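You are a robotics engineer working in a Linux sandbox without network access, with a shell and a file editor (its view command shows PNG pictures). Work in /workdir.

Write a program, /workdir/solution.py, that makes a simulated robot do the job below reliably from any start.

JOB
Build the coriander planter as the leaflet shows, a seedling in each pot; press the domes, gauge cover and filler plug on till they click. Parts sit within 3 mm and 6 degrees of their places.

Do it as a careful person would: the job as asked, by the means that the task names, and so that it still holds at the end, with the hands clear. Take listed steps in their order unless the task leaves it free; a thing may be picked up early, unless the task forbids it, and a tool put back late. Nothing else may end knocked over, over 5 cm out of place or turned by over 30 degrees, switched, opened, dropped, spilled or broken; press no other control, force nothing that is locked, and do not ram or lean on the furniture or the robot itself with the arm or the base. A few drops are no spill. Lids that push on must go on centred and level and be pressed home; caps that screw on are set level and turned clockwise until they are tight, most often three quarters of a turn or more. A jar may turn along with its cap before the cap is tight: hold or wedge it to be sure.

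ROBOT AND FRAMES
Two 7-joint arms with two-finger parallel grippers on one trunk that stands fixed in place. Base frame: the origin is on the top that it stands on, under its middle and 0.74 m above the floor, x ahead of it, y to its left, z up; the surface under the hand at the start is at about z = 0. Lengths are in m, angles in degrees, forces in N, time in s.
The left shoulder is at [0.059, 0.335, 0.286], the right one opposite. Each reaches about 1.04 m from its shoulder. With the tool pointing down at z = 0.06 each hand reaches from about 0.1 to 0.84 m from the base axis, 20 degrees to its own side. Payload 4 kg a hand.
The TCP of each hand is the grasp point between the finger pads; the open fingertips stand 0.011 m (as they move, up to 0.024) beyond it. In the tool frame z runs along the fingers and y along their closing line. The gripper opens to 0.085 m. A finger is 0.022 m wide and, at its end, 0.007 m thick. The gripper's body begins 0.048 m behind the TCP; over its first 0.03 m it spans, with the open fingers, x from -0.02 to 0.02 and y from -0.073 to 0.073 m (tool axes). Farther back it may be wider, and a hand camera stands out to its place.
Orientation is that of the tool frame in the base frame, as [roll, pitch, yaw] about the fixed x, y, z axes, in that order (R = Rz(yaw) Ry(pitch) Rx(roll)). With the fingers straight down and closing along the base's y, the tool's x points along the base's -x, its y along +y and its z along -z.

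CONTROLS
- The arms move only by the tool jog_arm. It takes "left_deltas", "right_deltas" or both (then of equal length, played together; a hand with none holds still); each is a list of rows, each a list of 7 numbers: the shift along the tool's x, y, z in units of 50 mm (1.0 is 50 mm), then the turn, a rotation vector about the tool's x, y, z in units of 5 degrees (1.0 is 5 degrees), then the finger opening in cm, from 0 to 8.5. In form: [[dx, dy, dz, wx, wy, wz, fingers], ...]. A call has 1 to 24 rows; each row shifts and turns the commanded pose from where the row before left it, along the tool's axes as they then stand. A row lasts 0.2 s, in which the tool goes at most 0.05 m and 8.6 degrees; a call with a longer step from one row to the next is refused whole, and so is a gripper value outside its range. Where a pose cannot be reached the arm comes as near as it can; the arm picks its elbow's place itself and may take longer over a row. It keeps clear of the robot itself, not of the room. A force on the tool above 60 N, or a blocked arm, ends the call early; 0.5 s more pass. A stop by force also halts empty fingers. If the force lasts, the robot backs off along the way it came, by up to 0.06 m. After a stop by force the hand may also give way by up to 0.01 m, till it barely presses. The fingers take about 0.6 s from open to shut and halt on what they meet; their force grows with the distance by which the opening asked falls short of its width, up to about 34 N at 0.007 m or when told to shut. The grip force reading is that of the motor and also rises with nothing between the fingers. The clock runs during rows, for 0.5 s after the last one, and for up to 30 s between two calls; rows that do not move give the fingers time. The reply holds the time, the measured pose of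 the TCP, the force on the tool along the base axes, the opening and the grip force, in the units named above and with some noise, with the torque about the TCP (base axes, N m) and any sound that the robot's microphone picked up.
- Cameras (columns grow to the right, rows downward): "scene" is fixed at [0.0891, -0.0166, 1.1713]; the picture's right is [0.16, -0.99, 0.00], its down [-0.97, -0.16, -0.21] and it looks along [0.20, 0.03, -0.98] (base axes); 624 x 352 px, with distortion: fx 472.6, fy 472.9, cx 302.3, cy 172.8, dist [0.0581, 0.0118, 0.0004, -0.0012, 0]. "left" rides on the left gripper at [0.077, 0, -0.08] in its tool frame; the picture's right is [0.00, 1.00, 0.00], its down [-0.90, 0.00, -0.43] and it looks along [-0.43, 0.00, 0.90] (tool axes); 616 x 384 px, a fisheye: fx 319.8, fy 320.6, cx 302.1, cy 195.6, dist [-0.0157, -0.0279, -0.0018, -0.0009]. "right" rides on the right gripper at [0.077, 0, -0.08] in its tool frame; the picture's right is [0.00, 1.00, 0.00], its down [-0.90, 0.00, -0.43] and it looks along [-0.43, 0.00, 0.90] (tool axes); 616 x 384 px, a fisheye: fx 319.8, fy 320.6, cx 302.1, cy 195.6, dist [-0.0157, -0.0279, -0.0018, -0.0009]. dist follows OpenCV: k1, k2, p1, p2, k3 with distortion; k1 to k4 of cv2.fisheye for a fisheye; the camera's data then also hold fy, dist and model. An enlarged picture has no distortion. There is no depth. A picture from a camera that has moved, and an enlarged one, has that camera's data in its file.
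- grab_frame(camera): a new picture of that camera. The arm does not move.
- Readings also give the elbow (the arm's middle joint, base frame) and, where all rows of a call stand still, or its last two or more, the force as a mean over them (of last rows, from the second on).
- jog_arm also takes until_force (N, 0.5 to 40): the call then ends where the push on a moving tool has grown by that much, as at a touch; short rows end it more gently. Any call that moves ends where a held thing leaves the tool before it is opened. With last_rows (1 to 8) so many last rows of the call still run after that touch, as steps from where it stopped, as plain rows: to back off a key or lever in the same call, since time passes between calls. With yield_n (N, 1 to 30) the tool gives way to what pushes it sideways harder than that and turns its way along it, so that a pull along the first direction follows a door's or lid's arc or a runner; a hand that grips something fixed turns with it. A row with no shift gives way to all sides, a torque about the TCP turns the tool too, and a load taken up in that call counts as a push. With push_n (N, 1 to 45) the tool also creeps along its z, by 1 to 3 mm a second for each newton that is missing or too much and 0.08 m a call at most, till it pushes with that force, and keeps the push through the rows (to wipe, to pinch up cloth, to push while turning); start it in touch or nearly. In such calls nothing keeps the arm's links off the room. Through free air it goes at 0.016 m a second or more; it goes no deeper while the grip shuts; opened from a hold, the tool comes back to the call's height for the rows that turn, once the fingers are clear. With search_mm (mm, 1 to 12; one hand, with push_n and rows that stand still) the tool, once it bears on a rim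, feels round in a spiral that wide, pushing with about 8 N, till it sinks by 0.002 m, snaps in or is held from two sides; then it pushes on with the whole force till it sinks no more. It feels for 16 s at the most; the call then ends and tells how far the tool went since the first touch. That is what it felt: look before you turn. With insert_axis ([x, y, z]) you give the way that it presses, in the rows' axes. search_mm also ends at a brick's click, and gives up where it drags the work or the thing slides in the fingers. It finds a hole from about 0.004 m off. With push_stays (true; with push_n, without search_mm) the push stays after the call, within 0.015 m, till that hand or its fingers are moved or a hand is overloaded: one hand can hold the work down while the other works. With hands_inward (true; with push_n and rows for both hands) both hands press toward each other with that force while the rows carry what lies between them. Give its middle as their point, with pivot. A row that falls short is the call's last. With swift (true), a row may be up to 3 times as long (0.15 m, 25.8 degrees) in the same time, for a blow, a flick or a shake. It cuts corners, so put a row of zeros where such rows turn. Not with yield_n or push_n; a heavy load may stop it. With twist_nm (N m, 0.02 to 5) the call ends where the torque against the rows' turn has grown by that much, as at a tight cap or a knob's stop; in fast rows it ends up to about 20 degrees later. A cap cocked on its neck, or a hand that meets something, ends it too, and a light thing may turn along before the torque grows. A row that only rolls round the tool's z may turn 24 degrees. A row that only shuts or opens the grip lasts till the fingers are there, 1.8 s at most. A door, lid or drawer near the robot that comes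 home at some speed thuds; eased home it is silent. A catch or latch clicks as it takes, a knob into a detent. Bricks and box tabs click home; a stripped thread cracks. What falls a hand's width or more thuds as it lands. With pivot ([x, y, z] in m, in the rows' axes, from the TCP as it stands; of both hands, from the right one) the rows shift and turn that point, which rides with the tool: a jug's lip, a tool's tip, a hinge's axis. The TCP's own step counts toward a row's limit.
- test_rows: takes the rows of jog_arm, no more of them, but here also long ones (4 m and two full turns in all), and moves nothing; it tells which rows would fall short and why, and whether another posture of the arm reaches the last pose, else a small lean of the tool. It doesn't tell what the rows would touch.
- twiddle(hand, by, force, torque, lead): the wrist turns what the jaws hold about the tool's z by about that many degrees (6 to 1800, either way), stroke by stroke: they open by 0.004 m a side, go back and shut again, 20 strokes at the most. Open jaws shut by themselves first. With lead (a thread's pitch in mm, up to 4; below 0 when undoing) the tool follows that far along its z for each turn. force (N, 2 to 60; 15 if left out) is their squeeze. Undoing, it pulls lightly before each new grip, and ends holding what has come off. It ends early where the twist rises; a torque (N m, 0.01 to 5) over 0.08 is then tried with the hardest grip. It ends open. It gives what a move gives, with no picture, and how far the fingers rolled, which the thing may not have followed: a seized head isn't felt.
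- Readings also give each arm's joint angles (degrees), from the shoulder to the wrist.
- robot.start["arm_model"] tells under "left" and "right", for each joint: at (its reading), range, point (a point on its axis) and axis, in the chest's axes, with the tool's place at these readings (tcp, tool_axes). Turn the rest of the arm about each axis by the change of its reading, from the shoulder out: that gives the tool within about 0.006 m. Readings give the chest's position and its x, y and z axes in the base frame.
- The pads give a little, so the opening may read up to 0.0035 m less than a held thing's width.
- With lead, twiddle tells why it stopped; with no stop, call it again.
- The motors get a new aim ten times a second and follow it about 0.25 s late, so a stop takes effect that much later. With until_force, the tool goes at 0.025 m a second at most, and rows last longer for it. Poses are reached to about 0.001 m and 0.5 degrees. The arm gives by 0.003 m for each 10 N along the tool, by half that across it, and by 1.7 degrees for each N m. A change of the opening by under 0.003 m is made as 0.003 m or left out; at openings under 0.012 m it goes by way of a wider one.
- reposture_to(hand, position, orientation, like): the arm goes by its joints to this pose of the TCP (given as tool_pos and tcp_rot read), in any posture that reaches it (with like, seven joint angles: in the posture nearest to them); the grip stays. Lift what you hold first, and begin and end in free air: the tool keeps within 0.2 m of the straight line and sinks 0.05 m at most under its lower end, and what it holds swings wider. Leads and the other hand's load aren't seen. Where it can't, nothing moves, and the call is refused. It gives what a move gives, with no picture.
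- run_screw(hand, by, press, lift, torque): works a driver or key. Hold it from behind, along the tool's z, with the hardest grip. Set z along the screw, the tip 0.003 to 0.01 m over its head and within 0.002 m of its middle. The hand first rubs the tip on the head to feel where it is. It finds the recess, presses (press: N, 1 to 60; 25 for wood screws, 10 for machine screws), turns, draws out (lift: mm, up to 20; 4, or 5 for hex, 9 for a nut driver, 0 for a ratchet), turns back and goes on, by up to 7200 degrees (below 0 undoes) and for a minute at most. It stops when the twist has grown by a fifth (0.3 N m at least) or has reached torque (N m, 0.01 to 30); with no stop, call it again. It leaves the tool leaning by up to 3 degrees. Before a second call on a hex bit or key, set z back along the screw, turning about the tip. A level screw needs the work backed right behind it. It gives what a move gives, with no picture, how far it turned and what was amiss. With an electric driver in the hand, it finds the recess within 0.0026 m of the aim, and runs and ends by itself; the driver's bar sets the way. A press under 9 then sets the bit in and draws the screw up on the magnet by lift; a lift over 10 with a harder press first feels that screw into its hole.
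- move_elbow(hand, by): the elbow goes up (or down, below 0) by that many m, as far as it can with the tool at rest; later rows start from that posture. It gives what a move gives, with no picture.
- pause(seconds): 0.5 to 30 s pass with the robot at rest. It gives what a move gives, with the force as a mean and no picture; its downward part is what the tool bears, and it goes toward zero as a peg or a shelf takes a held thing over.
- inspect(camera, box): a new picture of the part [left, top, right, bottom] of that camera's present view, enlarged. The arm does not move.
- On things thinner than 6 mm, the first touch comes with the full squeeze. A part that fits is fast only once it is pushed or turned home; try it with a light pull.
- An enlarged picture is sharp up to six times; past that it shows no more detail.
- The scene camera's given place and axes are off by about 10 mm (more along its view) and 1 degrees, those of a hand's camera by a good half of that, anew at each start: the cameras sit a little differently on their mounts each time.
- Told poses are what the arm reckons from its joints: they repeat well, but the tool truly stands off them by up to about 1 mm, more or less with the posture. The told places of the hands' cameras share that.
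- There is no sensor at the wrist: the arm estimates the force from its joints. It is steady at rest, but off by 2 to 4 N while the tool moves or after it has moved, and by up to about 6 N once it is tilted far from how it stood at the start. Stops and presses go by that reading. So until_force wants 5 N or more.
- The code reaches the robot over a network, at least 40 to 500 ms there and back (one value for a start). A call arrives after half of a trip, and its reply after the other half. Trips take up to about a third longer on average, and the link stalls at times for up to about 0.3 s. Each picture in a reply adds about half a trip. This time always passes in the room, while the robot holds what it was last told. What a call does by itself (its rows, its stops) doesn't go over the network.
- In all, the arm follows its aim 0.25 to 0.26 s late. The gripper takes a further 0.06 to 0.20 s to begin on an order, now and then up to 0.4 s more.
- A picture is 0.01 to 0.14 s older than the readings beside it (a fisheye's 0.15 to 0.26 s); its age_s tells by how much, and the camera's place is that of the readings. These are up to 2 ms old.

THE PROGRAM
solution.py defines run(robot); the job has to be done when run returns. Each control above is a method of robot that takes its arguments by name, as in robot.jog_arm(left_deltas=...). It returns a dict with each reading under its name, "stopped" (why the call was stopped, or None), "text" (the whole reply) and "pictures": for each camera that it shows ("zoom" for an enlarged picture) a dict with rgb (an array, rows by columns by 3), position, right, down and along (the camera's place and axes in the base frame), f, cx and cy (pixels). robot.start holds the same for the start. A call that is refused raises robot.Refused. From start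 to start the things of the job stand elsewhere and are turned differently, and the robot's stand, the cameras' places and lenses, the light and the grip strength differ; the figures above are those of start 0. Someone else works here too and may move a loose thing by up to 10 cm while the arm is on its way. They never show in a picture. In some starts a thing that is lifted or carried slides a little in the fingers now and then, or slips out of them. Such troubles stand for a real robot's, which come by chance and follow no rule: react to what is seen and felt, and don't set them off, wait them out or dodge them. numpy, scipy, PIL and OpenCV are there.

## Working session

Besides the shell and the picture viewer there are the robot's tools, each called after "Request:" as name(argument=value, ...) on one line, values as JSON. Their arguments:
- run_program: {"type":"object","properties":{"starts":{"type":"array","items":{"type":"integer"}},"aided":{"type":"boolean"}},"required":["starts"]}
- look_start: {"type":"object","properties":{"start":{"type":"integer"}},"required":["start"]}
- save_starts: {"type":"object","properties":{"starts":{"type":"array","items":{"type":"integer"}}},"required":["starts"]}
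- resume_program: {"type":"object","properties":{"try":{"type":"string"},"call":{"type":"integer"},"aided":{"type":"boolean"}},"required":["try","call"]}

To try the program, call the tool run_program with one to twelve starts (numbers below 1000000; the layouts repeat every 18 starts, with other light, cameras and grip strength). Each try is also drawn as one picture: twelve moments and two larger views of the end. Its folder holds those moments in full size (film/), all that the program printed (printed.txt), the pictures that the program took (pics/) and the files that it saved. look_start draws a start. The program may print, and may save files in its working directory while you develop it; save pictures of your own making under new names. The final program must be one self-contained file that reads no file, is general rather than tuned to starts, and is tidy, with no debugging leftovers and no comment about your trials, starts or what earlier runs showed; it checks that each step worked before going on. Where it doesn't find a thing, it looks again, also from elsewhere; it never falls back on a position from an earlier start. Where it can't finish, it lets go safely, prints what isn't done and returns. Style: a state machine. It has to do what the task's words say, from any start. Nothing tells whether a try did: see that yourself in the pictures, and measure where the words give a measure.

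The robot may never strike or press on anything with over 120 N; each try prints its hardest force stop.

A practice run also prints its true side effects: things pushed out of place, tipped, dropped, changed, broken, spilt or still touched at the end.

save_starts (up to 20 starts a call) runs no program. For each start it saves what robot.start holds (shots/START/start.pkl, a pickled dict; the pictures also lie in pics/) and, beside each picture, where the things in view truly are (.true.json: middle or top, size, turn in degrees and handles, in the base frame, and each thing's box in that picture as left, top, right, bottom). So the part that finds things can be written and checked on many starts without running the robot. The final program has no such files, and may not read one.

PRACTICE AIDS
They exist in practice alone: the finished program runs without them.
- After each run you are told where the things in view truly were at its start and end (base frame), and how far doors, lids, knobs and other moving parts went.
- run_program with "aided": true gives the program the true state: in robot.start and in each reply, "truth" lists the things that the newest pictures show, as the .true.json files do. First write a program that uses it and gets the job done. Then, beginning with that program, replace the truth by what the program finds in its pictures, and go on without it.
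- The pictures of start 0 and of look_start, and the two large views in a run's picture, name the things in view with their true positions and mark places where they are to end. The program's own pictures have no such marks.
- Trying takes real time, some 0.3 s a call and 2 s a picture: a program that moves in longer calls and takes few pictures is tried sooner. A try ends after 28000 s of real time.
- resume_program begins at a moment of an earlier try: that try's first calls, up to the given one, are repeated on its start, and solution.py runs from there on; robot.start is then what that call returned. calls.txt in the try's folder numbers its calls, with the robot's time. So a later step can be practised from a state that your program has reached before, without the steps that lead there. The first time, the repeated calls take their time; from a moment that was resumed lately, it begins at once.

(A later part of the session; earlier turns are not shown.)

Request:
run_program(starts=[36,37,39,40,42,43])

```text
start 36: the program ran to its end; ended at 1495 s after 759 calls; force stops 0; side effects: none; picture: runs/019_start36/film.png
truly, at the start (base frame, m): planter deck middle [0.439, 0.048, 0.028], turned 98.0 degrees; clay wick middle [0.226, -0.239, 0.03], turned 12.0 degrees; plant pot middle [0.194, 0.265, 0.038], turned -1.0 degrees; coriander seedling middle [0.378, 0.454, 0.047], turned -69.0 degrees; clay wick middle [0.329, -0.269, 0.03], turned 135.0 degrees; plant pot middle [0.309, 0.496, 0.023], turned 143.0 degrees; coriander seedling middle [0.322, 0.309, 0.059], turned -42.0 degrees; clay wick middle [0.371, -0.239, 0.03], turned -15.0 degrees; plant pot middle [0.478, 0.295, 0.038], turned -30.0 degrees; coriander seedling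 middle [0.21, 0.356, 0.059], turned -150.0 degrees; clay wick middle [0.425, -0.226, 0.03], turned 179.0 degrees; plant pot middle [0.471, 0.493, 0.023], turned -179.0 degrees; coriander seedling middle [0.386, 0.341, 0.059], turned 99.0 degrees; gauge float middle [0.27, -0.37, 0.067], turned -90.0 degrees; plant dome middle [0.212, -0.425, 0.033], turned 35.0 degrees; plant dome middle [0.197, -0.299, 0.038], turned -167.0 degrees
truly, at the end (base frame, m): planter deck middle [0.291, 0.016, 0.09], turned -90.0 degrees; clay wick middle [0.291, -0.057, 0.036], turned 1.0 degrees; plant pot middle [0.29, 0.076, 0.077], turned -27.0 degrees; coriander seedling middle [0.291, 0.076, 0.102], turned -155.0 degrees; clay wick middle [0.29, 0.009, 0.036], turned 177.0 degrees; plant pot middle [0.29, 0.01, 0.077], turned -71.0 degrees; coriander seedling middle [0.291, 0.01, 0.102], turned -140.0 degrees; clay wick middle [0.291, 0.142, 0.036], turned 70.0 degrees; plant pot middle [0.292, 0.143, 0.077], turned -77.0 degrees; coriander seedling middle [0.292, -0.057, 0.102], turned 121.0 degrees; clay wick middle [0.29, 0.076, 0.036], turned -114.0 degrees; plant pot middle [0.292, -0.056, 0.077], turned 112.0 degrees; coriander seedling middle [0.293, 0.142, 0.102], turned 27.0 degrees; gauge float middle [0.316, -0.118, 0.073], turned 12.0 degrees; plant dome middle [0.292, -0.056, 0.13], turned 81.0 degrees; plant dome middle [0.29, 0.076, 0.13], turned 157.0 degrees
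carry: the left arm took another posture than planned
reset: the right arm finds no clear way
grasp: the dome is not where it was seen
grasp: the dome is not where it was seen
A dome clicked home but is not seen clearly now.
The planter is built.

start 37: the program ran to its end; ended at 1282 s after 702 calls; force stops 0; side effects: none; picture: runs/019_start37/film.png
truly, at the start (base frame, m): planter deck middle [0.418, 0.062, 0.028], turned -89.0 degrees; clay wick middle [0.179, -0.342, 0.018], turned 144.0 degrees; plant pot middle [0.144, 0.215, 0.023], turned -89.0 degrees; coriander seedling middle [0.238, 0.306, 0.059], turned -148.0 degrees; clay wick middle [0.226, -0.38, 0.03], turned 32.0 degrees; plant pot middle [0.496, 0.396, 0.038], turned 92.0 degrees; coriander seedling middle [0.286, 0.507, 0.018], turned 12.0 degrees; clay wick middle [0.308, -0.333, 0.03], turned 159.0 degrees; plant pot middle [0.17, 0.328, 0.026], turned 177.0 degrees; coriander seedling middle [0.518, 0.307, 0.059], turned -39.0 degrees; clay wick middle [0.372, -0.291, 0.03], turned 0.0 degrees; plant pot middle [0.439, 0.3, 0.038], turned -32.0 degrees; coriander seedling middle [0.366, 0.419, 0.059], turned 4.0 degrees; gauge float middle [0.27, -0.37, 0.067], turned -90.0 degrees; plant dome middle [0.216, -0.212, 0.038], turned -141.0 degrees; plant dome middle [0.313, -0.244, 0.038], turned -105.0 degrees
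truly, at the end (base frame, m): planter deck middle [0.291, 0.019, 0.094], turned -90.0 degrees; plant pot middle [0.144, 0.215, 0.023], turned -89.0 degrees; coriander seedling middle [0.238, 0.306, 0.059], turned -148.0 degrees; clay wick middle [0.291, -0.058, 0.036], turned 93.0 degrees; plant pot middle [0.291, 0.145, 0.084], turned 0.0 degrees; coriander seedling middle [0.286, 0.507, 0.018], turned 12.0 degrees; clay wick middle [0.291, 0.075, 0.036], turned -124.0 degrees; plant pot middle [0.17, 0.328, 0.026], turned 177.0 degrees; coriander seedling middle [0.518, 0.307, 0.059], turned -39.0 degrees; clay wick middle [0.291, 0.141, 0.036], turned 91.0 degrees; plant pot middle [0.439, 0.3, 0.038], turned -32.0 degrees; coriander seedling middle [0.366, 0.419, 0.059], turned 4.0 degrees; gauge float middle [0.315, -0.117, 0.073], turned -56.0 degrees; plant dome middle [0.216, -0.212, 0.038], turned -141.0 degrees; plant dome middle [0.313, -0.244, 0.038], turned -105.0 degrees; plant dome middle [0.401, -0.235, 0.051], turned -90.0 degrees
insert: the pot sticks
insert: the pot sticks
insert: the pot sticks
insert: the pot sticks
insert: the pot sticks
insert: the pot sticks
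insert: the pot sticks
insert: the pot sticks
insert: the pot sticks
insert: the pot sticks
Not fitted: pot, pot, pot, pot, seedling, seedling, seedling, seedling, dome, dome, dome, dome

start 39: the program ran to its end; ended at 1307 s after 742 calls; force stops 0; side effects: none; picture: runs/019_start39/film.png
truly, at the start (base frame, m): planter deck middle [0.455, 0.015, 0.028], turned -90.0 degrees; clay wick middle [0.385, -0.181, 0.03], turned 104.0 degrees; plant pot middle [0.312, 0.488, 0.023], turned 23.0 degrees; coriander seedling middle [0.175, 0.18, 0.047], turned -77.0 degrees; clay wick middle [0.173, -0.361, 0.018], turned 36.0 degrees; plant pot middle [0.278, 0.298, 0.038], turned 47.0 degrees; coriander seedling middle [0.459, 0.371, 0.059], turned -90.0 degrees; clay wick middle [0.356, -0.421, 0.018], turned -128.0 degrees; plant pot middle [0.391, 0.303, 0.038], turned -108.0 degrees; coriander seedling middle [0.129, 0.26, 0.018], turned -92.0 degrees; clay wick middle [0.377, -0.115, 0.03], turned 45.0 degrees; plant pot middle [0.484, 0.275, 0.038], turned -90.0 degrees; coriander seedling middle [0.592, 0.398, 0.018], turned -92.0 degrees; gauge float middle [0.27, -0.37, 0.067], turned -90.0 degrees; plant dome middle [0.447, -0.341, 0.038], turned 106.0 degrees; plant dome middle [0.174, -0.025, 0.035], turned 76.0 degrees
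truly, at the end (base frame, m): planter deck middle [0.29, 0.015, 0.09], turned 90.0 degrees; clay wick middle [0.291, 0.075, 0.036], turned 151.0 degrees; plant pot middle [0.29, 0.087, 0.079], turned 166.0 degrees; coriander seedling middle [0.29, -0.042, 0.103], turned -125.0 degrees; plant pot middle [0.289, 0.022, 0.079], turned 32.0 degrees; coriander seedling middle [0.289, -0.111, 0.102], turned -101.0 degrees; plant pot middle [0.291, -0.11, 0.077], turned -171.0 degrees; coriander seedling middle [0.291, 0.091, 0.103], turned 19.0 degrees; clay wick middle [0.291, 0.009, 0.036], turned 83.0 degrees; plant pot middle [0.29, -0.044, 0.079], turned -175.0 degrees; coriander seedling middle [0.289, 0.025, 0.103], turned 164.0 degrees; plant dome middle [0.447, -0.341, 0.038], turned 106.0 degrees; plant dome middle [0.174, -0.025, 0.035], turned 75.0 degrees; plant dome middle [0.338, -0.259, 0.038], turned -146.0 degrees; plant dome middle [0.509, -0.234, 0.038], turned -94.0 degrees; gauge cover middle [0.266, 0.151, 0.113], turned -4.0 degrees
verify: the deck is not home
approach: the deck is not seen clearly
approach: the deck is not seen clearly
approach: the deck is not seen clearly
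approach: the deck is not seen clearly
grasp: the deck is not where it was seen
insert: the pot sticks
verify: the seedling is not home
choose: no seedling can be taken
choose: no seedling can be taken
Not fitted: seedling, dome, dome, dome, dome

start 40: the program ran to its end; ended at 1164 s after 670 calls; force stops 0; side effects: none; picture: runs/019_start40/film.png
truly, at the start (base frame, m): planter deck middle [0.455, -0.085, 0.028], turned -90.0 degrees; clay wick middle [0.305, -0.441, 0.03], turned 28.0 degrees; plant pot middle [0.422, 0.297, 0.038], turned 111.0 degrees; coriander seedling middle [0.339, 0.165, 0.059], turned 173.0 degrees; clay wick middle [0.203, -0.257, 0.03], turned 8.0 degrees; plant pot middle [0.146, 0.369, 0.023], turned -179.0 degrees; coriander seedling middle [0.125, 0.023, 0.018], turned 95.0 degrees; clay wick middle [0.377, -0.134, 0.03], turned 166.0 degrees; plant pot middle [0.331, 0.322, 0.038], turned -56.0 degrees; coriander seedling middle [0.504, 0.351, 0.047], turned -10.0 degrees; clay wick middle [0.295, -0.277, 0.03], turned 30.0 degrees; plant pot middle [0.406, 0.184, 0.038], turned -2.0 degrees; coriander seedling middle [0.512, 0.217, 0.059], turned -146.0 degrees; gauge float middle [0.27, -0.47, 0.067], turned -90.0 degrees; plant dome middle [0.188, -0.459, 0.038], turned 80.0 degrees; plant dome middle [0.318, -0.335, 0.051], turned -90.0 degrees
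truly, at the end (base frame, m): planter deck middle [0.29, -0.081, 0.094], turned -91.0 degrees; clay wick middle [0.291, -0.025, 0.036], turned 153.0 degrees; plant pot middle [0.293, 0.046, 0.084], turned -13.0 degrees; coriander seedling middle [0.339, 0.165, 0.059], turned 173.0 degrees; clay wick middle [0.29, -0.091, 0.036], turned 19.0 degrees; plant pot middle [0.146, 0.369, 0.023], turned -179.0 degrees; coriander seedling middle [0.125, 0.023, 0.018], turned 95.0 degrees; clay wick middle [0.29, 0.04, 0.036], turned -120.0 degrees; plant pot middle [0.331, 0.322, 0.038], turned -56.0 degrees; coriander seedling middle [0.504, 0.351, 0.047], turned -10.0 degrees; plant pot middle [0.406, 0.184, 0.038], turned -2.0 degrees; coriander seedling middle [0.512, 0.217, 0.059], turned -146.0 degrees; gauge float middle [0.313, -0.217, 0.073], turned -24.0 degrees; plant dome middle [0.188, -0.459, 0.038], turned 80.0 degrees; plant dome middle [0.318, -0.335, 0.051], turned -90.0 degrees; plant dome middle [0.392, -0.315, 0.038], turned -19.0 degrees
insert: the pot sticks
insert: the pot sticks
insert: the pot sticks
insert: the pot sticks
insert: the pot sticks
insert: the pot sticks
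insert: the pot sticks
insert: the pot sticks
insert: the pot sticks
insert: the pot sticks
Not fitted: pot, pot, pot, pot, seedling, seedling, seedling, seedling, dome, dome, dome, dome

start 42: the program ran to its end; ended at 1797 s after 860 calls; force stops 0; side effects: none; picture: runs/019_start42/film.png
truly, at the start (base frame, m): planter deck middle [0.455, -0.085, 0.028], turned -90.0 degrees; clay wick middle [0.171, -0.438, 0.018], turned -39.0 degrees; plant pot middle [0.27, 0.169, 0.038], turned -66.0 degrees; coriander seedling middle [0.142, 0.26, 0.018], turned -54.0 degrees; clay wick middle [0.549, -0.319, 0.018], turned 83.0 degrees; plant pot middle [0.476, 0.263, 0.038], turned -92.0 degrees; coriander seedling middle [0.449, 0.405, 0.018], turned -7.0 degrees; clay wick middle [0.221, -0.467, 0.03], turned 90.0 degrees; plant pot middle [0.156, -0.076, 0.023], turned -47.0 degrees; coriander seedling middle [0.261, 0.397, 0.018], turned -2.0 degrees; clay wick middle [0.233, -0.279, 0.03], turned -50.0 degrees; plant pot middle [0.486, 0.154, 0.038], turned -90.0 degrees; coriander seedling middle [0.387, 0.351, 0.047], turned -154.0 degrees; gauge float middle [0.27, -0.47, 0.067], turned -90.0 degrees; plant dome middle [0.096, -0.14, 0.026], turned 14.0 degrees; plant dome middle [0.305, -0.297, 0.038], turned -5.0 degrees
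truly, at the end (base frame, m): planter deck middle [0.291, -0.084, 0.09], turned -90.0 degrees; clay wick middle [0.291, -0.09, 0.036], turned 158.0 degrees; plant pot middle [0.291, -0.09, 0.077], turned -98.0 degrees; coriander seedling middle [0.29, -0.157, 0.102], turned 71.0 degrees; clay wick middle [0.291, 0.041, 0.036], turned 144.0 degrees; plant pot middle [0.291, -0.024, 0.077], turned 157.0 degrees; coriander seedling middle [0.292, -0.089, 0.102], turned -79.0 degrees; clay wick middle [0.29, -0.156, 0.036], turned -50.0 degrees; plant pot middle [0.29, -0.157, 0.077], turned 19.0 degrees; coriander seedling middle [0.292, -0.025, 0.102], turned 118.0 degrees; plant pot middle [0.288, 0.041, 0.077], turned -124.0 degrees; coriander seedling middle [0.29, 0.04, 0.102], turned 116.0 degrees; gauge float middle [0.314, -0.22, 0.073], turned -13.0 degrees; plant dome middle [0.29, -0.157, 0.13], turned -46.0 degrees; plant dome middle [0.288, 0.041, 0.13], turned 62.0 degrees; plant dome middle [0.291, -0.09, 0.13], turned 12.0 degrees
press: the dome does not click
press: the dome does not click
grasp: the dome is not where it was seen
The planter is built.

start 43: the program ran to its end; ended at 1110 s after 611 calls; force stops 0; side effects: none; picture: runs/019_start43/film.png
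truly, at the start (base frame, m): planter deck middle [0.424, -0.056, 0.028], turned 87.0 degrees; clay wick middle [0.261, -0.323, 0.03], turned 64.0 degrees; plant pot middle [0.226, 0.23, 0.038], turned -150.0 degrees; coriander seedling middle [0.354, 0.321, 0.059], turned 3.0 degrees; clay wick middle [0.509, -0.402, 0.03], turned 17.0 degrees; plant pot middle [0.293, 0.153, 0.038], turned -2.0 degrees; coriander seedling middle [0.46, 0.324, 0.059], turned -172.0 degrees; clay wick middle [0.303, -0.52, 0.018], turned 56.0 degrees; plant pot middle [0.289, 0.33, 0.038], turned 3.0 degrees; coriander seedling middle [0.405, 0.166, 0.059], turned -87.0 degrees; clay wick middle [0.499, -0.26, 0.03], turned 39.0 degrees; plant pot middle [0.418, 0.24, 0.038], turned -10.0 degrees; coriander seedling middle [0.515, 0.24, 0.059], turned 89.0 degrees; gauge float middle [0.27, -0.47, 0.067], turned -90.0 degrees; plant dome middle [0.145, -0.409, 0.026], turned 130.0 degrees; plant dome middle [0.318, -0.335, 0.051], turned -90.0 degrees
truly, at the end (base frame, m): planter deck middle [0.291, -0.085, 0.09], turned -90.0 degrees; clay wick middle [0.291, -0.157, 0.036], turned 54.0 degrees; plant pot middle [0.292, -0.091, 0.077], turned -164.0 degrees; coriander seedling middle [0.292, -0.089, 0.102], turned -78.0 degrees; clay wick middle [0.29, -0.024, 0.036], turned 129.0 degrees; plant pot middle [0.292, -0.026, 0.077], turned -21.0 degrees; coriander seedling middle [0.292, -0.156, 0.102], turned 107.0 degrees; clay wick middle [0.29, -0.091, 0.036], turned 151.0 degrees; plant pot middle [0.292, -0.156, 0.077], turned -59.0 degrees; coriander seedling middle [0.292, -0.027, 0.102], turned -118.0 degrees; clay wick middle [0.29, 0.042, 0.036], turned 114.0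 degrees; plant pot middle [0.29, 0.04, 0.077], turned -60.0 degrees; coriander seedling middle [0.29, 0.042, 0.102], turned 21.0 degrees; gauge float middle [0.314, -0.22, 0.073], turned -19.0 degrees; plant dome middle [0.292, -0.091, 0.13], turned -17.0 degrees; plant dome middle [0.29, 0.04, 0.13], turned -26.0 degrees
reset: the right arm stopped on its way (stopped in row 2 (right hand): the arm was blocked (upper arm on something outside); the commanded pose is now the measured one)
A dome clicked home but is not seen clearly now.
The planter is built.
```

```bash
cd /workdir; ls; wc -l src/*.py; cat tmp/p3.txt | head -60
```

```text
S.py
S_old1.py
build.py
cal1.py
cal5.pkl
crop.py
dims.py
ed.py
explore1.py
fake.py
kin0.py
ld.py
lg.sh
lib0.py
m1.py
m2.py
m3.py
m4.py
mont.py
off.py
ov.py
pics
plan_test.py
room.py
rp.py
runs
scenes
shots
solution.py
src
src_old1
src_old2
start0
t1.py
t10.py
t11.py
t12.py
t13.py
t14.py
t15.py
t16.py
t17.py
t18.py
t19.py
t2.py
t20.py
t21.py
t3.py
t4.py
t5.py
t6.py
t7.py
t8.py
t9.py
tmp
top.py
x_debug.py
x_probe.py
x_short.txt
x_survey.py
  112 src/a_geom.py
   92 src/b_kin.py
  118 src/c_shapes.py
  211 src/d_kinds.py
  276 src/e_vision.py
  147 src/e_x_find.py
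  392 src/f_arm.py
  143 src/g_grasp.py
  406 src/h_job.py
 1897 total
choose: no dome can be taken
choose: no dome can be taken
dome [  88. -467.   26.] [ 0.39 -0.92 -0.07] clear holds 12 all 70
[(array([ -30.3,   -2.5,   -4.4,   55.6,   -0.9,   66.9, -119.4]), array([0.51302189, 0.54123313, 0.74      ])), (array([-13.4,  -0.5,  37.8, 132.4,   6.2,  67. , 155.9]), array([ 0.12612267, -0.45467522,  0.20458181]))]
choose: no pot can be taken
choose: no pot can be taken
pot [136. 356.  23.] [-0.94 -0.26  0.22] clear holds 0 all 98
[(array([ -0.9,   8.4,  -9.5, 129.2,  -0.8,  67. , 100.1]), array([0.20055332, 0.30107723, 0.18949692])), (array([19.7, -3.8, 26. , 56.5,  4.4, 66.9, 27.8]), array([ 0.55260388, -0.41662409,  0.74      ]))]
grasp: the left arm finds no way to the wick
grasp: the left arm finds no way to the wick
wick [ 153. -325.   30.] [0. 0. 1.] clear holds 7 all 264
   left 7.2 [-0.22 -0.26 -0.94] [ 0.6   0.72 -0.34] [[False, True], [False, True], [False, True]] [False, False] end 0.0185
   left 7.6 [-0.34 -0.03 -0.94] [ 0.94  0.09 -0.34] [[False, True], [False, True], [False, True]] [False, False] end 0.024
   left 7.6 [-0.32 -0.12 -0.94] [ 0.88  0.33 -0.34] [[False, True], [False, True], [False, True]] [False, False] end 0.0241
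   left 8.6 [-0.34  0.06 -0.94] [ 0.93 -0.16 -0.34] [[False, True], [False, True], [False, True]] [False, False] end 0.0245
[(array([ 96.2,  30.5,  35.9, 101. , -58. ,  46.1, 151.7]), array([ 0.13792294, -0.23444409,  0.19761663])), (array([18.2, -3.7, 24.7, 56.5,  4.1, 66.9, 58. ]), array([ 0.55240388, -0.41672409,  0.74      ]))]
reset: the right arm finds no clear way
grasp: the right arm finds no way to the pot
pot [137. 304.  23.] [-0.95  0.2   0.24] clear holds 1 all 94
   right 11.2 [-0.1   0.53 -0.84] [ 0.95 -0.2  -0.24] [[True, True], [True, True], [True, True]] [False, False] end 0.0205
[(array([-104.7,   12.2, -107.3,   54.3,   32. ,   70.6, -135.4]), array([0.51325389, 0.54140913, 0.74      ])), (array([ 39.4,  46.7, -42. ,  79.4,  -1.5,  47.2,  40.6]), array([0.19990278, 0.27080596, 0.19536885]))]
```

```bash
cd /workdir; cat src/h_job.py
```

```text
# ---------------------------------------------------------------- the job

State = Enum("State", "SURVEY CHOOSE SEARCH APPROACH GRASP RESET CARRY INSERT PRESS VERIFY RECOVER REVIEW DONE")

HOVER = 0.07
MOST_SETBACKS, MOST_TRIES, MOST_SWEEPS = 40, 16, 3
SURVEY_SPOTS = ((0.12, 0.40), (-0.11, 0.42), (-0.16, 0.14), (0.10, 0.14))


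class Job:
    """The state machine: each state is a method that returns the next state."""

    def __init__(self, robot):
        self.scene = Scene()
        self.arms = [Arm(robot, hand, self.scene) for hand in HANDS]
        self.arms[0].other, self.arms[1].other = self.arms[::-1]
        self.arm, self.seat, self.part, self.views = self.arms[0], None, None, []
        self.taken, self.last_seen, self.sweep = None, {}, []
        self.setbacks, self.sweeps, self.misses, self.tries = 0, 0, 0, dict.fromkeys(self.scene.seats, 0)

    def run(self):
        state = State.SURVEY
        while state is not State.DONE:
            try:
                state = getattr(self, state.name.lower())()
            except Setback as setback:
                self.setbacks += 1
                print(f"{state.name.lower()}: {setback}")
                state = State.RECOVER if self.setbacks < MOST_SETBACKS else State.DONE
        self.finish()

    def use(self, arm):
        self.arm = arm.other
        arm.other.park()
        self.arm = arm

    # Getting to know the table.

    def survey(self):
        views = []
        for arm in self.arms:
            self.use(arm)
            self.calibrate(arm)
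            for x, y in SURVEY_SPOTS:
                views.append(arm.look_at(self.scene.board.pose.apply((x, y * arm.side, 0)), 0.44, (0, 12, 24)))
        take_stock(self.scene, views, *self.scene.table_top())
        self.seat = self.next_seat()
        return State.CHOOSE

    def calibrate(self, arm):
        """Finds board, tank and deck, and from several views of them how the hand's camera sits."""
        scene, aside = self.scene, 0.03 * self.setbacks * heading(130 * self.setbacks)
        views = [arm.look_at(np.array([0.36, y * arm.side, 0]) + aside, 0.44, (0, 12)) for y in (0.2, -0.03)]
        for x, z, yaw in ((0.38, 0.2, 100), (0.36, 0.28, 180), (0.38, 0.22, 260)):
            arm.go_to_any([(0, [Pose(np.array([x, -0.04, z]) + aside, tool_down(yaw - 40 * arm.side))], None)], OPEN)
            views.append(arm.snap())
        if scene.board is None:
            tank, deck = calibrate(arm, views, [find_fixture(kind, views, np.array([0.36, 0]), 0.25, 0.012) for kind in (TANK, DECK)])
            scene.board, scene.seats[0].part, scene.loose = find_board(views, [tank, deck]), tank, [deck]
        else:
            calibrate(arm, views, [find_again(thing, views, [], 0.5) for thing in (scene.seats[0].part, scene.loose[0])])

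    def look(self, point, distance, sides, without):
        """Looks at a point from one side or two."""
        self.views = []
        for leans in ((15, 30), (0, 15, 30))[-sides:]:
            self.views.append(self.arm.look_at(point, distance, leans, without, self.views))

    def look_round(self, point, sides=2):
        """Takes stock of what lies round a point."""
        point = point * (1, 1, 0) + UP * (self.scene.ground(point[None])[0] + 0.01)
        self.look(point, 0.3, sides, [part for part in self.scene.loose if np.linalg.norm(part.middle - point) < 0.05])
        low, high = self.scene.table_top()
        take_stock(self.scene, self.views, np.maximum(point[:2] - 0.14, low), np.minimum(point[:2] + 0.14, high))

    def search(self):
        """Looks over the table spot by spot, beginning where such a part was last seen."""
        if not self.sweep:
            self.sweeps += 1
            if self.sweeps > MOST_SWEEPS:
                return State.DONE
            low, high = self.scene.table_top()
            spots = grid(low + 0.04 * (self.sweeps + 1), high - 0.03, 0.18, lambda spots: 0).reshape(-1, 3)
            hint = self.last_seen.get(self.seat.kind, self.scene.board.middle)
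            self.sweep = [hint] + sorted(spots, key=lambda spot: np.linalg.norm(spot - hint) + 0.6 * (spot[1] * hint[1] < 0))
        spot = self.sweep.pop(0)
        self.use(self.arms[int(spot[1] < 0)])
        self.look_round(spot, min(self.sweeps, 2))
        return State.CHOOSE

    # Picking a part.

    def choose(self):
        """Picks the part for the next seat; but first one that has strayed onto the planter, or else one that is in its way."""
        scene, seat = self.scene, self.next_seat()
        if seat is None:
            return State.REVIEW
        if seat is not self.seat:
            self.seat, self.sweep, self.sweeps = seat, [], 0
        parts = [part for part in scene.loose if part.kind is seat.kind]
        if not parts:
            return State.SEARCH
        self.tries[seat] += 1
        if self.tries[seat] > MOST_TRIES:
            return State.DONE
        strays = [part for part in scene.loose if near([bounds(scene.carrier())], part.middle, 0.03) and scene.is_over_planter(part.middle)]
        neighbours = [other for other in scene.loose if other not in parts and any(near(other.solids(), part.middle, 0.09) for part in parts)]
        best = self.easiest(strays) or self.easiest(parts) or self.easiest([other for other in neighbours if other.kind.round])
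        if best is None:
            self.use(self.arms[int(parts[0].middle[1] < 0)])
            self.look_round(parts[0].middle)
            raise Setback(f"no {seat.kind.name} can be taken")
        arm, self.part = best
        self.use(arm)
        return State.APPROACH

    def next_seat(self):
        return next((seat for seat in self.scene.seats if seat.part is None), None)

    def options(self, part):
        """Each arm's ways to take the part, as (cost, stops, hold)."""
        clear = clear_holds(part, self.scene.standing([part]) + self.arm.guard + self.arm.other.guard, self.scene.floor())
        handover = {arm: REGRASP * (not self.serves(arm)) for arm in self.arms}
        return {arm: [(hold.cost + cost * hold.is_from_above(part), [backed_off(hold.tool, HOVER), hold.tool], hold) for hold in clear]
                for arm, cost in handover.items()}

    def serves(self, arm):
        """Whether the arm reaches the present seat."""
        kind = self.seat.kind
        height = GRIPS[kind][1] + 20 if kind.round else 35
        return arm.reaches_down(self.seat.pose(height).p)[0]

    def easiest(self, parts):
        """The arm and the part that go best together, or None."""
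        choices = []
        for part in parts:
            for arm, options in self.options(part).items():
                if options:
                    costs = arm.costs(options, OPEN, self.scene.solids() + arm.other.guard)
                    across = max(0, -arm.side * part.middle[1]) * 5
                    choices.append((costs.min() + across + 0.3 * (arm is not self.arm) + 10 * max(0, SURE - part.belief), arm, part))
        choices = [choice for choice in choices if np.isfinite(choice[0])]
        return min(choices, key=lambda choice: choice[0])[1:] if choices else None

    def approach(self):
        """Looks at the part from nearby, as it may have been moved."""
        kind, expected = self.part.kind, self.part.middle
        self.last_seen[kind] = expected
        if kind is DECK:
            self.look(expected, 0.38, 2, [self.part])
            self.part.pose = find_again(self.part, self.views, self.scene.standing([self.part])).pose
            return State.GRASP
        self.look_round(expected)
        found = [part for part in self.scene.loose if part.kind is kind and np.linalg.norm(part.middle - expected) < 0.025]
        if not found:
            return State.CHOOSE
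        self.part = found[0]
        return State.GRASP

    def grasp(self):
        arm, part, scene = self.arm, self.part, self.scene
        options = self.options(part)[arm]
        best = arm.first_reachable(options, OPEN)
        if best is None:
            arm.shunned += [stops[0] for _, stops, _ in options]
            raise Setback(f"the {arm.hand} arm finds no way to the {part.kind.name}")
        route, stops, hold = best
        arm.shunned.append(stops[0])
        arm.travel(route, OPEN)
        hold = self.aim(hold)
        arm.opening = hold.opening
        arm.line(backed_off(hold.tool, HOVER - 0.015))
        if not arm.would_reach(hold.tool):
            raise Setback(f"the {part.kind.name} is out of reach this way")
        if not arm.feel(hold.tool, 0.005, 9) or apart(arm.pose, hold.tool)[0] > 0.003:
            raise Setback(f"the hand met something on its way to the {part.kind.name}")
        arm.fingers(0)
        if not -0.003 - 0.08 * hold.width < arm.gap - hold.width < 0.004:
            scene.mirages.append(part)
            raise Setback(f"the fingers missed the {part.kind.name}")
        scene.loose.remove(part)
        arm.shunned.pop()
        self.taken = part.kind
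        arm.take(part, hold)
        arm.line(arm.pose.shifted(0.05 * UP), 0.012)
        ready = part.kind is self.seat.kind and hold.is_from_above(part) and self.serves(arm)
        return State.CARRY if ready else State.RESET

    def aim(self, planned):
        """The hold nearest to the planned one, after a last look at the part."""
        part, scene = self.part, self.scene
        view, solids = self.arm.snap(part.points()), scene.solids([part])
        fit = fit_resting(part, self.views + [view], scene.ground, solids)
        share, amount = support(fit, [view], solids)
        if fit.belief < LIKELY - 0.1 or (share < 0.2 and amount > 0.3):
            scene.mirages.append(part)
            self.look_round(part.middle)
            raise Setback(f"the {part.kind.name} is not where it was seen")
        part.pose = fit.pose
        holds = [(cost + apart(hold.tool, planned.tool)[1] / 5, hold) for cost, _, hold in self.options(part)[self.arm]
                 if apart(hold.tool, planned.tool)[1] < 25]
        if not holds:
            raise Setback(f"there is no room to take the {part.kind.name} this way")
        return min(holds, key=lambda one: one[0])[1]

    # Bringing it somewhere.

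    def placings(self, goals, hover):
        """Options for putting the held part at any of the (cost, pose) goals with room to let go."""
        arm = self.arm
        tools = [goal @ arm.load.pose.inverse() for _, goal in goals]
        rooms = hand_room(tools, arm.hold.width, arm.hold.width + 0.008, self.scene.standing() + arm.guard + arm.other.guard, self.scene.floor())
        return [(cost + max(0, 0.012 - room) * 120, [tool.shifted(hover * UP), tool, backed_off(tool, HOVER)], goal)
                for (cost, goal), tool, room in zip(goals, tools, rooms) if room > 0.0005]

    def reset(self):
        """Stands the part on a free spot, or lays it there, so that it can be taken again in a better way."""
        arm, scene, kind = self.arm, self.scene, self.arm.load.kind
        _, goal = arm.go_to_any(self.placings(self.free_places(), 0.05))
        arm.measure_load(arm.snap(arm.held().points()))
        arm.feel(arm.tool_for(goal.shifted(0.008 * UP)), 0.005, 7)
        arm.feel(arm.tool_for(goal.shifted(-0.004 * UP)), MM, 5)
        if arm.held().pose.p[2] > goal.p[2] + 0.009:
            arm.shunned.append(arm.tool_for(goal.shifted(0.05 * UP)))
            self.lift_clear()
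            self.look_round(goal.p)
            raise Setback(f"the spot for the {kind.name} is not free")
        scene.loose.append(Thing(kind, goal, 1.0))
        self.taken = None
        arm.let_go(HOVER)
        return State.CHOOSE

    def free_places(self):
        """Poses in which to set the held part down, each with a cost."""
        arm, scene, kind = self.arm, self.scene, self.arm.load.kind
        if kind is DECK:
            return [(0, self.part.pose)]
        R, height = set_down_bearing(arm.load, arm.hold.width)
        spots = free_spots(scene, (arm.pose.p + scene.carrier().pose.p) / 2, [arm] if self.serves(arm) else self.arms)
        goals = [(cost, posed(kind, spot + height * UP, turn(UP, yaw) @ R).pose) for spot, cost in spots for yaw in range(0, 360, 20)]
        if goals and is_lying(Thing(kind, goals[0][1])):
            tools, width = [tool for _, goal in goals for tool in uprighting_tools(Thing(kind, goal))], GRIPS[kind][2] * MM
            options = [(0, [backed_off(tool, HOVER), tool], None) for tool in tools]
            later = np.min([one.costs(options, OPEN, scene.solids()) + (one is not arm) for one in self.arms], 0)
            later[hand_room(tools, width, width + 0.016, scene.standing(), []) < 0.008] = np.inf
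            goals = [(cost + min(more, 2 * REGRASP), goal) for (cost, goal), more in zip(goals, later.reshape(-1, 2).min(1))]
        return goals

    def carry(self):
        """Brings the part over its seat."""
        arm, seat, scene = self.arm, self.seat, self.scene
        goals = []
        for yaw in range(0, 360, 15) if seat.kind.round else [0]:
            goal = seat.pose(seat.release) @ Pose(np.zeros(3), turn(UP, yaw))
            eye = (goal.shifted(seat.entry * MM * UP) @ arm.load.pose.inverse() @ arm.mount).p
            ring = seat.pose(seat.entry + 2).apply(circle(0, 0, 0, 20, 12))
            goals.append((2 * hidden(scene.standing(), ring, eye).mean(), goal))
        arm.go_to_any(self.placings(goals, (seat.free + 30) * MM))
        if self.locate_seat(arm.snap()) < 0.2:
            carrier = scene.carrier()
            self.look(carrier.middle, 0.38, 2, scene.fitted())
            found = find_again(carrier, self.views, scene.standing(scene.fitted()), 0.7)
            moved = apart(found.pose, carrier.pose)[0] > 0.002
            scene.move_planter(found.pose @ carrier.pose.inverse())
            if moved:
                return State.CARRY
            arm.go_to_any(self.placings(goals, (seat.free + 30) * MM))
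        arm.measure_load(arm.snap(arm.held().points()))
        if not arm.feel(arm.tool_for(seat.pose(seat.free + 12)), 0.005, 8):
            self.lift_clear()
            self.look_round(seat.pose().p)
            raise Setback(f"something is in the way of the {seat.kind.name}")
        self.misses = 0
        return State.INSERT

    def locate_seat(self, view):
        """Corrects the planter's pose, and that of the pot that takes the part, from a view; returns the belief in it."""
        scene, host = self.scene, self.seat.host.part
        carrier, held = scene.carrier(), self.arm.held().solids()
        solids = scene.standing([carrier, scene.seats[0].part]) + held
        fit, = refine([Guess(carrier, carrier.pose, (3, 3, 0.3, 0.1, 0.1, 0.7))], [view], (5, 3, 1.5, 1), solids)
        belief = support(fit, [view], solids)[0]
        if belief > 0.2:
            scene.move_planter(fit.pose @ carrier.pose.inverse())
        if host.kind.round:
            solids = scene.standing([host]) + held
            host.pose = refine([Guess(host, host.pose, (1, 1, 0.5, 0.3, 0.3, 0))], [view], (2, 1.2, 0.8), solids)[0].pose
        return belief

    def height(self):
        """How far the held part is above its seat, in mm."""
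        return self.seat.pose().local(self.arm.held().pose.p)[2] / MM

    def insert(self):
        """Lines the part up by sight and lowers it by feel."""
        arm, seat = self.arm, self.seat
        arm.clicked = False
        if abs(self.height() - seat.entry - 10) > 3:
            arm.feel(arm.tool_for(seat.pose(seat.entry + 10)), 0.005, 7)
        view = arm.snap()
        self.locate_seat(view)
        arm.measure_load(view, self.scene.standing())
        arm.feel(arm.tool_for(seat.pose(seat.entry + 3)), 0.003, 7)
        arm.feel(arm.tool_for(seat.pose(seat.release or -2)), 0.0015 if seat.entry < 20 else 0.003, 6)
        if self.height() > seat.entry - 1.5 and self.misses:
            arm.push(12, 5, search_mm=4)
        if self.height() > seat.entry - 1.5:
            return self.try_again("does not go in")
        if seat.clicks:
            return State.PRESS
        if self.height() > seat.release + 2:
            arm.push(10, 6)
        if self.height() > seat.release + 5:
            return self.try_again("sticks")
        return self.release()

    def press(self):
        for force in (28, 40):
            self.arm.push(force, 12)
            if self.arm.clicked:
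                return self.release()
        return self.try_again("does not click")

    def try_again(self, trouble):
        self.misses += 1
        if self.misses > 2:
            raise Setback(f"the {self.seat.kind.name} {trouble}")
        self.arm.line(self.arm.pose.shifted(UP * max(self.seat.entry + 10 - self.height(), 4) * MM), 0.005)
        return State.INSERT

    def release(self):
        self.seat.part = Thing(self.seat.kind, self.seat.pose())
        self.arm.let_go(HOVER)
        return State.VERIFY

    # Checking, and putting things right.

    def is_home(self, seat, views):
        part = seat.part
        solids = self.scene.standing([part] + [seat.host.part] * (part.kind is DECK))
        fit, = refine([Guess(part, part.pose, (2, 2, 2, 2, 2, 0 if part.kind.round else 1))], views, (4, 2, 1.2), solids)
        fit.belief = support(fit, views, solids)[0]
        off = np.abs(seat.pose().local(fit.pose.p)) / MM
        return fit.belief > 0.33 and (off < (3.5, 3.5, 3)).all() and angle_between(fit.pose.axis, UP) < 6

    def verify(self):
        seat, scene = self.seat, self.scene
        if not (self.is_home(seat, [self.arm.snap()]) or self.arm.clicked):
            self.look(seat.part.middle, 0.24, 2, [seat.part])
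            if not self.is_home(seat, self.views):
                self.part.pose, seat.part = seat.part.pose, None
                raise Setback(f"the {seat.kind.name} is not home")
        self.taken = None
        if not scene.wanted(seat.kind):
            scene.loose = [other for other in scene.loose if other.kind is not seat.kind]
        return State.CHOOSE

    def lift_clear(self):
        arm = self.arm
        arm.jog(between(arm.pose, arm.pose.shifted(UP * np.clip(0.27 - arm.pose.p[2], 0.001, 0.09)), 0.015, 5))

    def recover(self):
        """Frees the hand, and looks for a part that has got away."""
        arm, scene = self.arm, self.scene
        if arm.load:
            self.lift_clear()
            return State.RESET
        if arm.pose.p[2] < 0.25:
            arm.fingers(min(OPEN, arm.gap + 0.012))
            arm.jog(between(arm.pose, backed_off(arm.pose, 0.05), 0.015, 5))
        if self.seat is None and not scene.seats[1].part:
            return State.SURVEY
        if self.taken and self.seat.part is None:
            kind, self.taken, self.sweep = self.taken, None, []
            self.last_seen[kind] = arm.pose.p
            if kind is DECK:
                scene.loose.append(Thing(DECK, Pose(np.append(arm.pose.p[:2], self.part.pose.p[2]), self.part.pose.R), 1.0))
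            else:
                self.look_round(arm.pose.p)
        return State.VERIFY if self.taken else State.CHOOSE

    def review(self):
        """A last look at the whole planter."""
        self.look(self.scene.carrier().middle + 0.04 * UP, 0.34, 2, self.scene.fitted())
        for seat in self.scene.seats:
            if seat.clicks and not self.is_home(seat, self.views):
                print(f"A {seat.kind.name} clicked home but is not seen clearly now.")
        return State.DONE

    def finish(self):
        """Sets down what is still held, lifts both hands clear and tells what is not done."""
        for arm in self.arms:
            with suppress(Setback):
                if arm.load:
                    arm.feel(arm.pose.shifted(-UP * arm.pose.p[2]), 0.005, 6)
                    arm.let_go(HOVER)
            with suppress(Setback):
                arm.park()
        left = [seat.kind.name for seat in self.scene.seats if seat.part is None]
        print("Not fitted: " + ", ".join(left) if left else "The planter is built.")


def run(robot):
    Job(robot).run()
```

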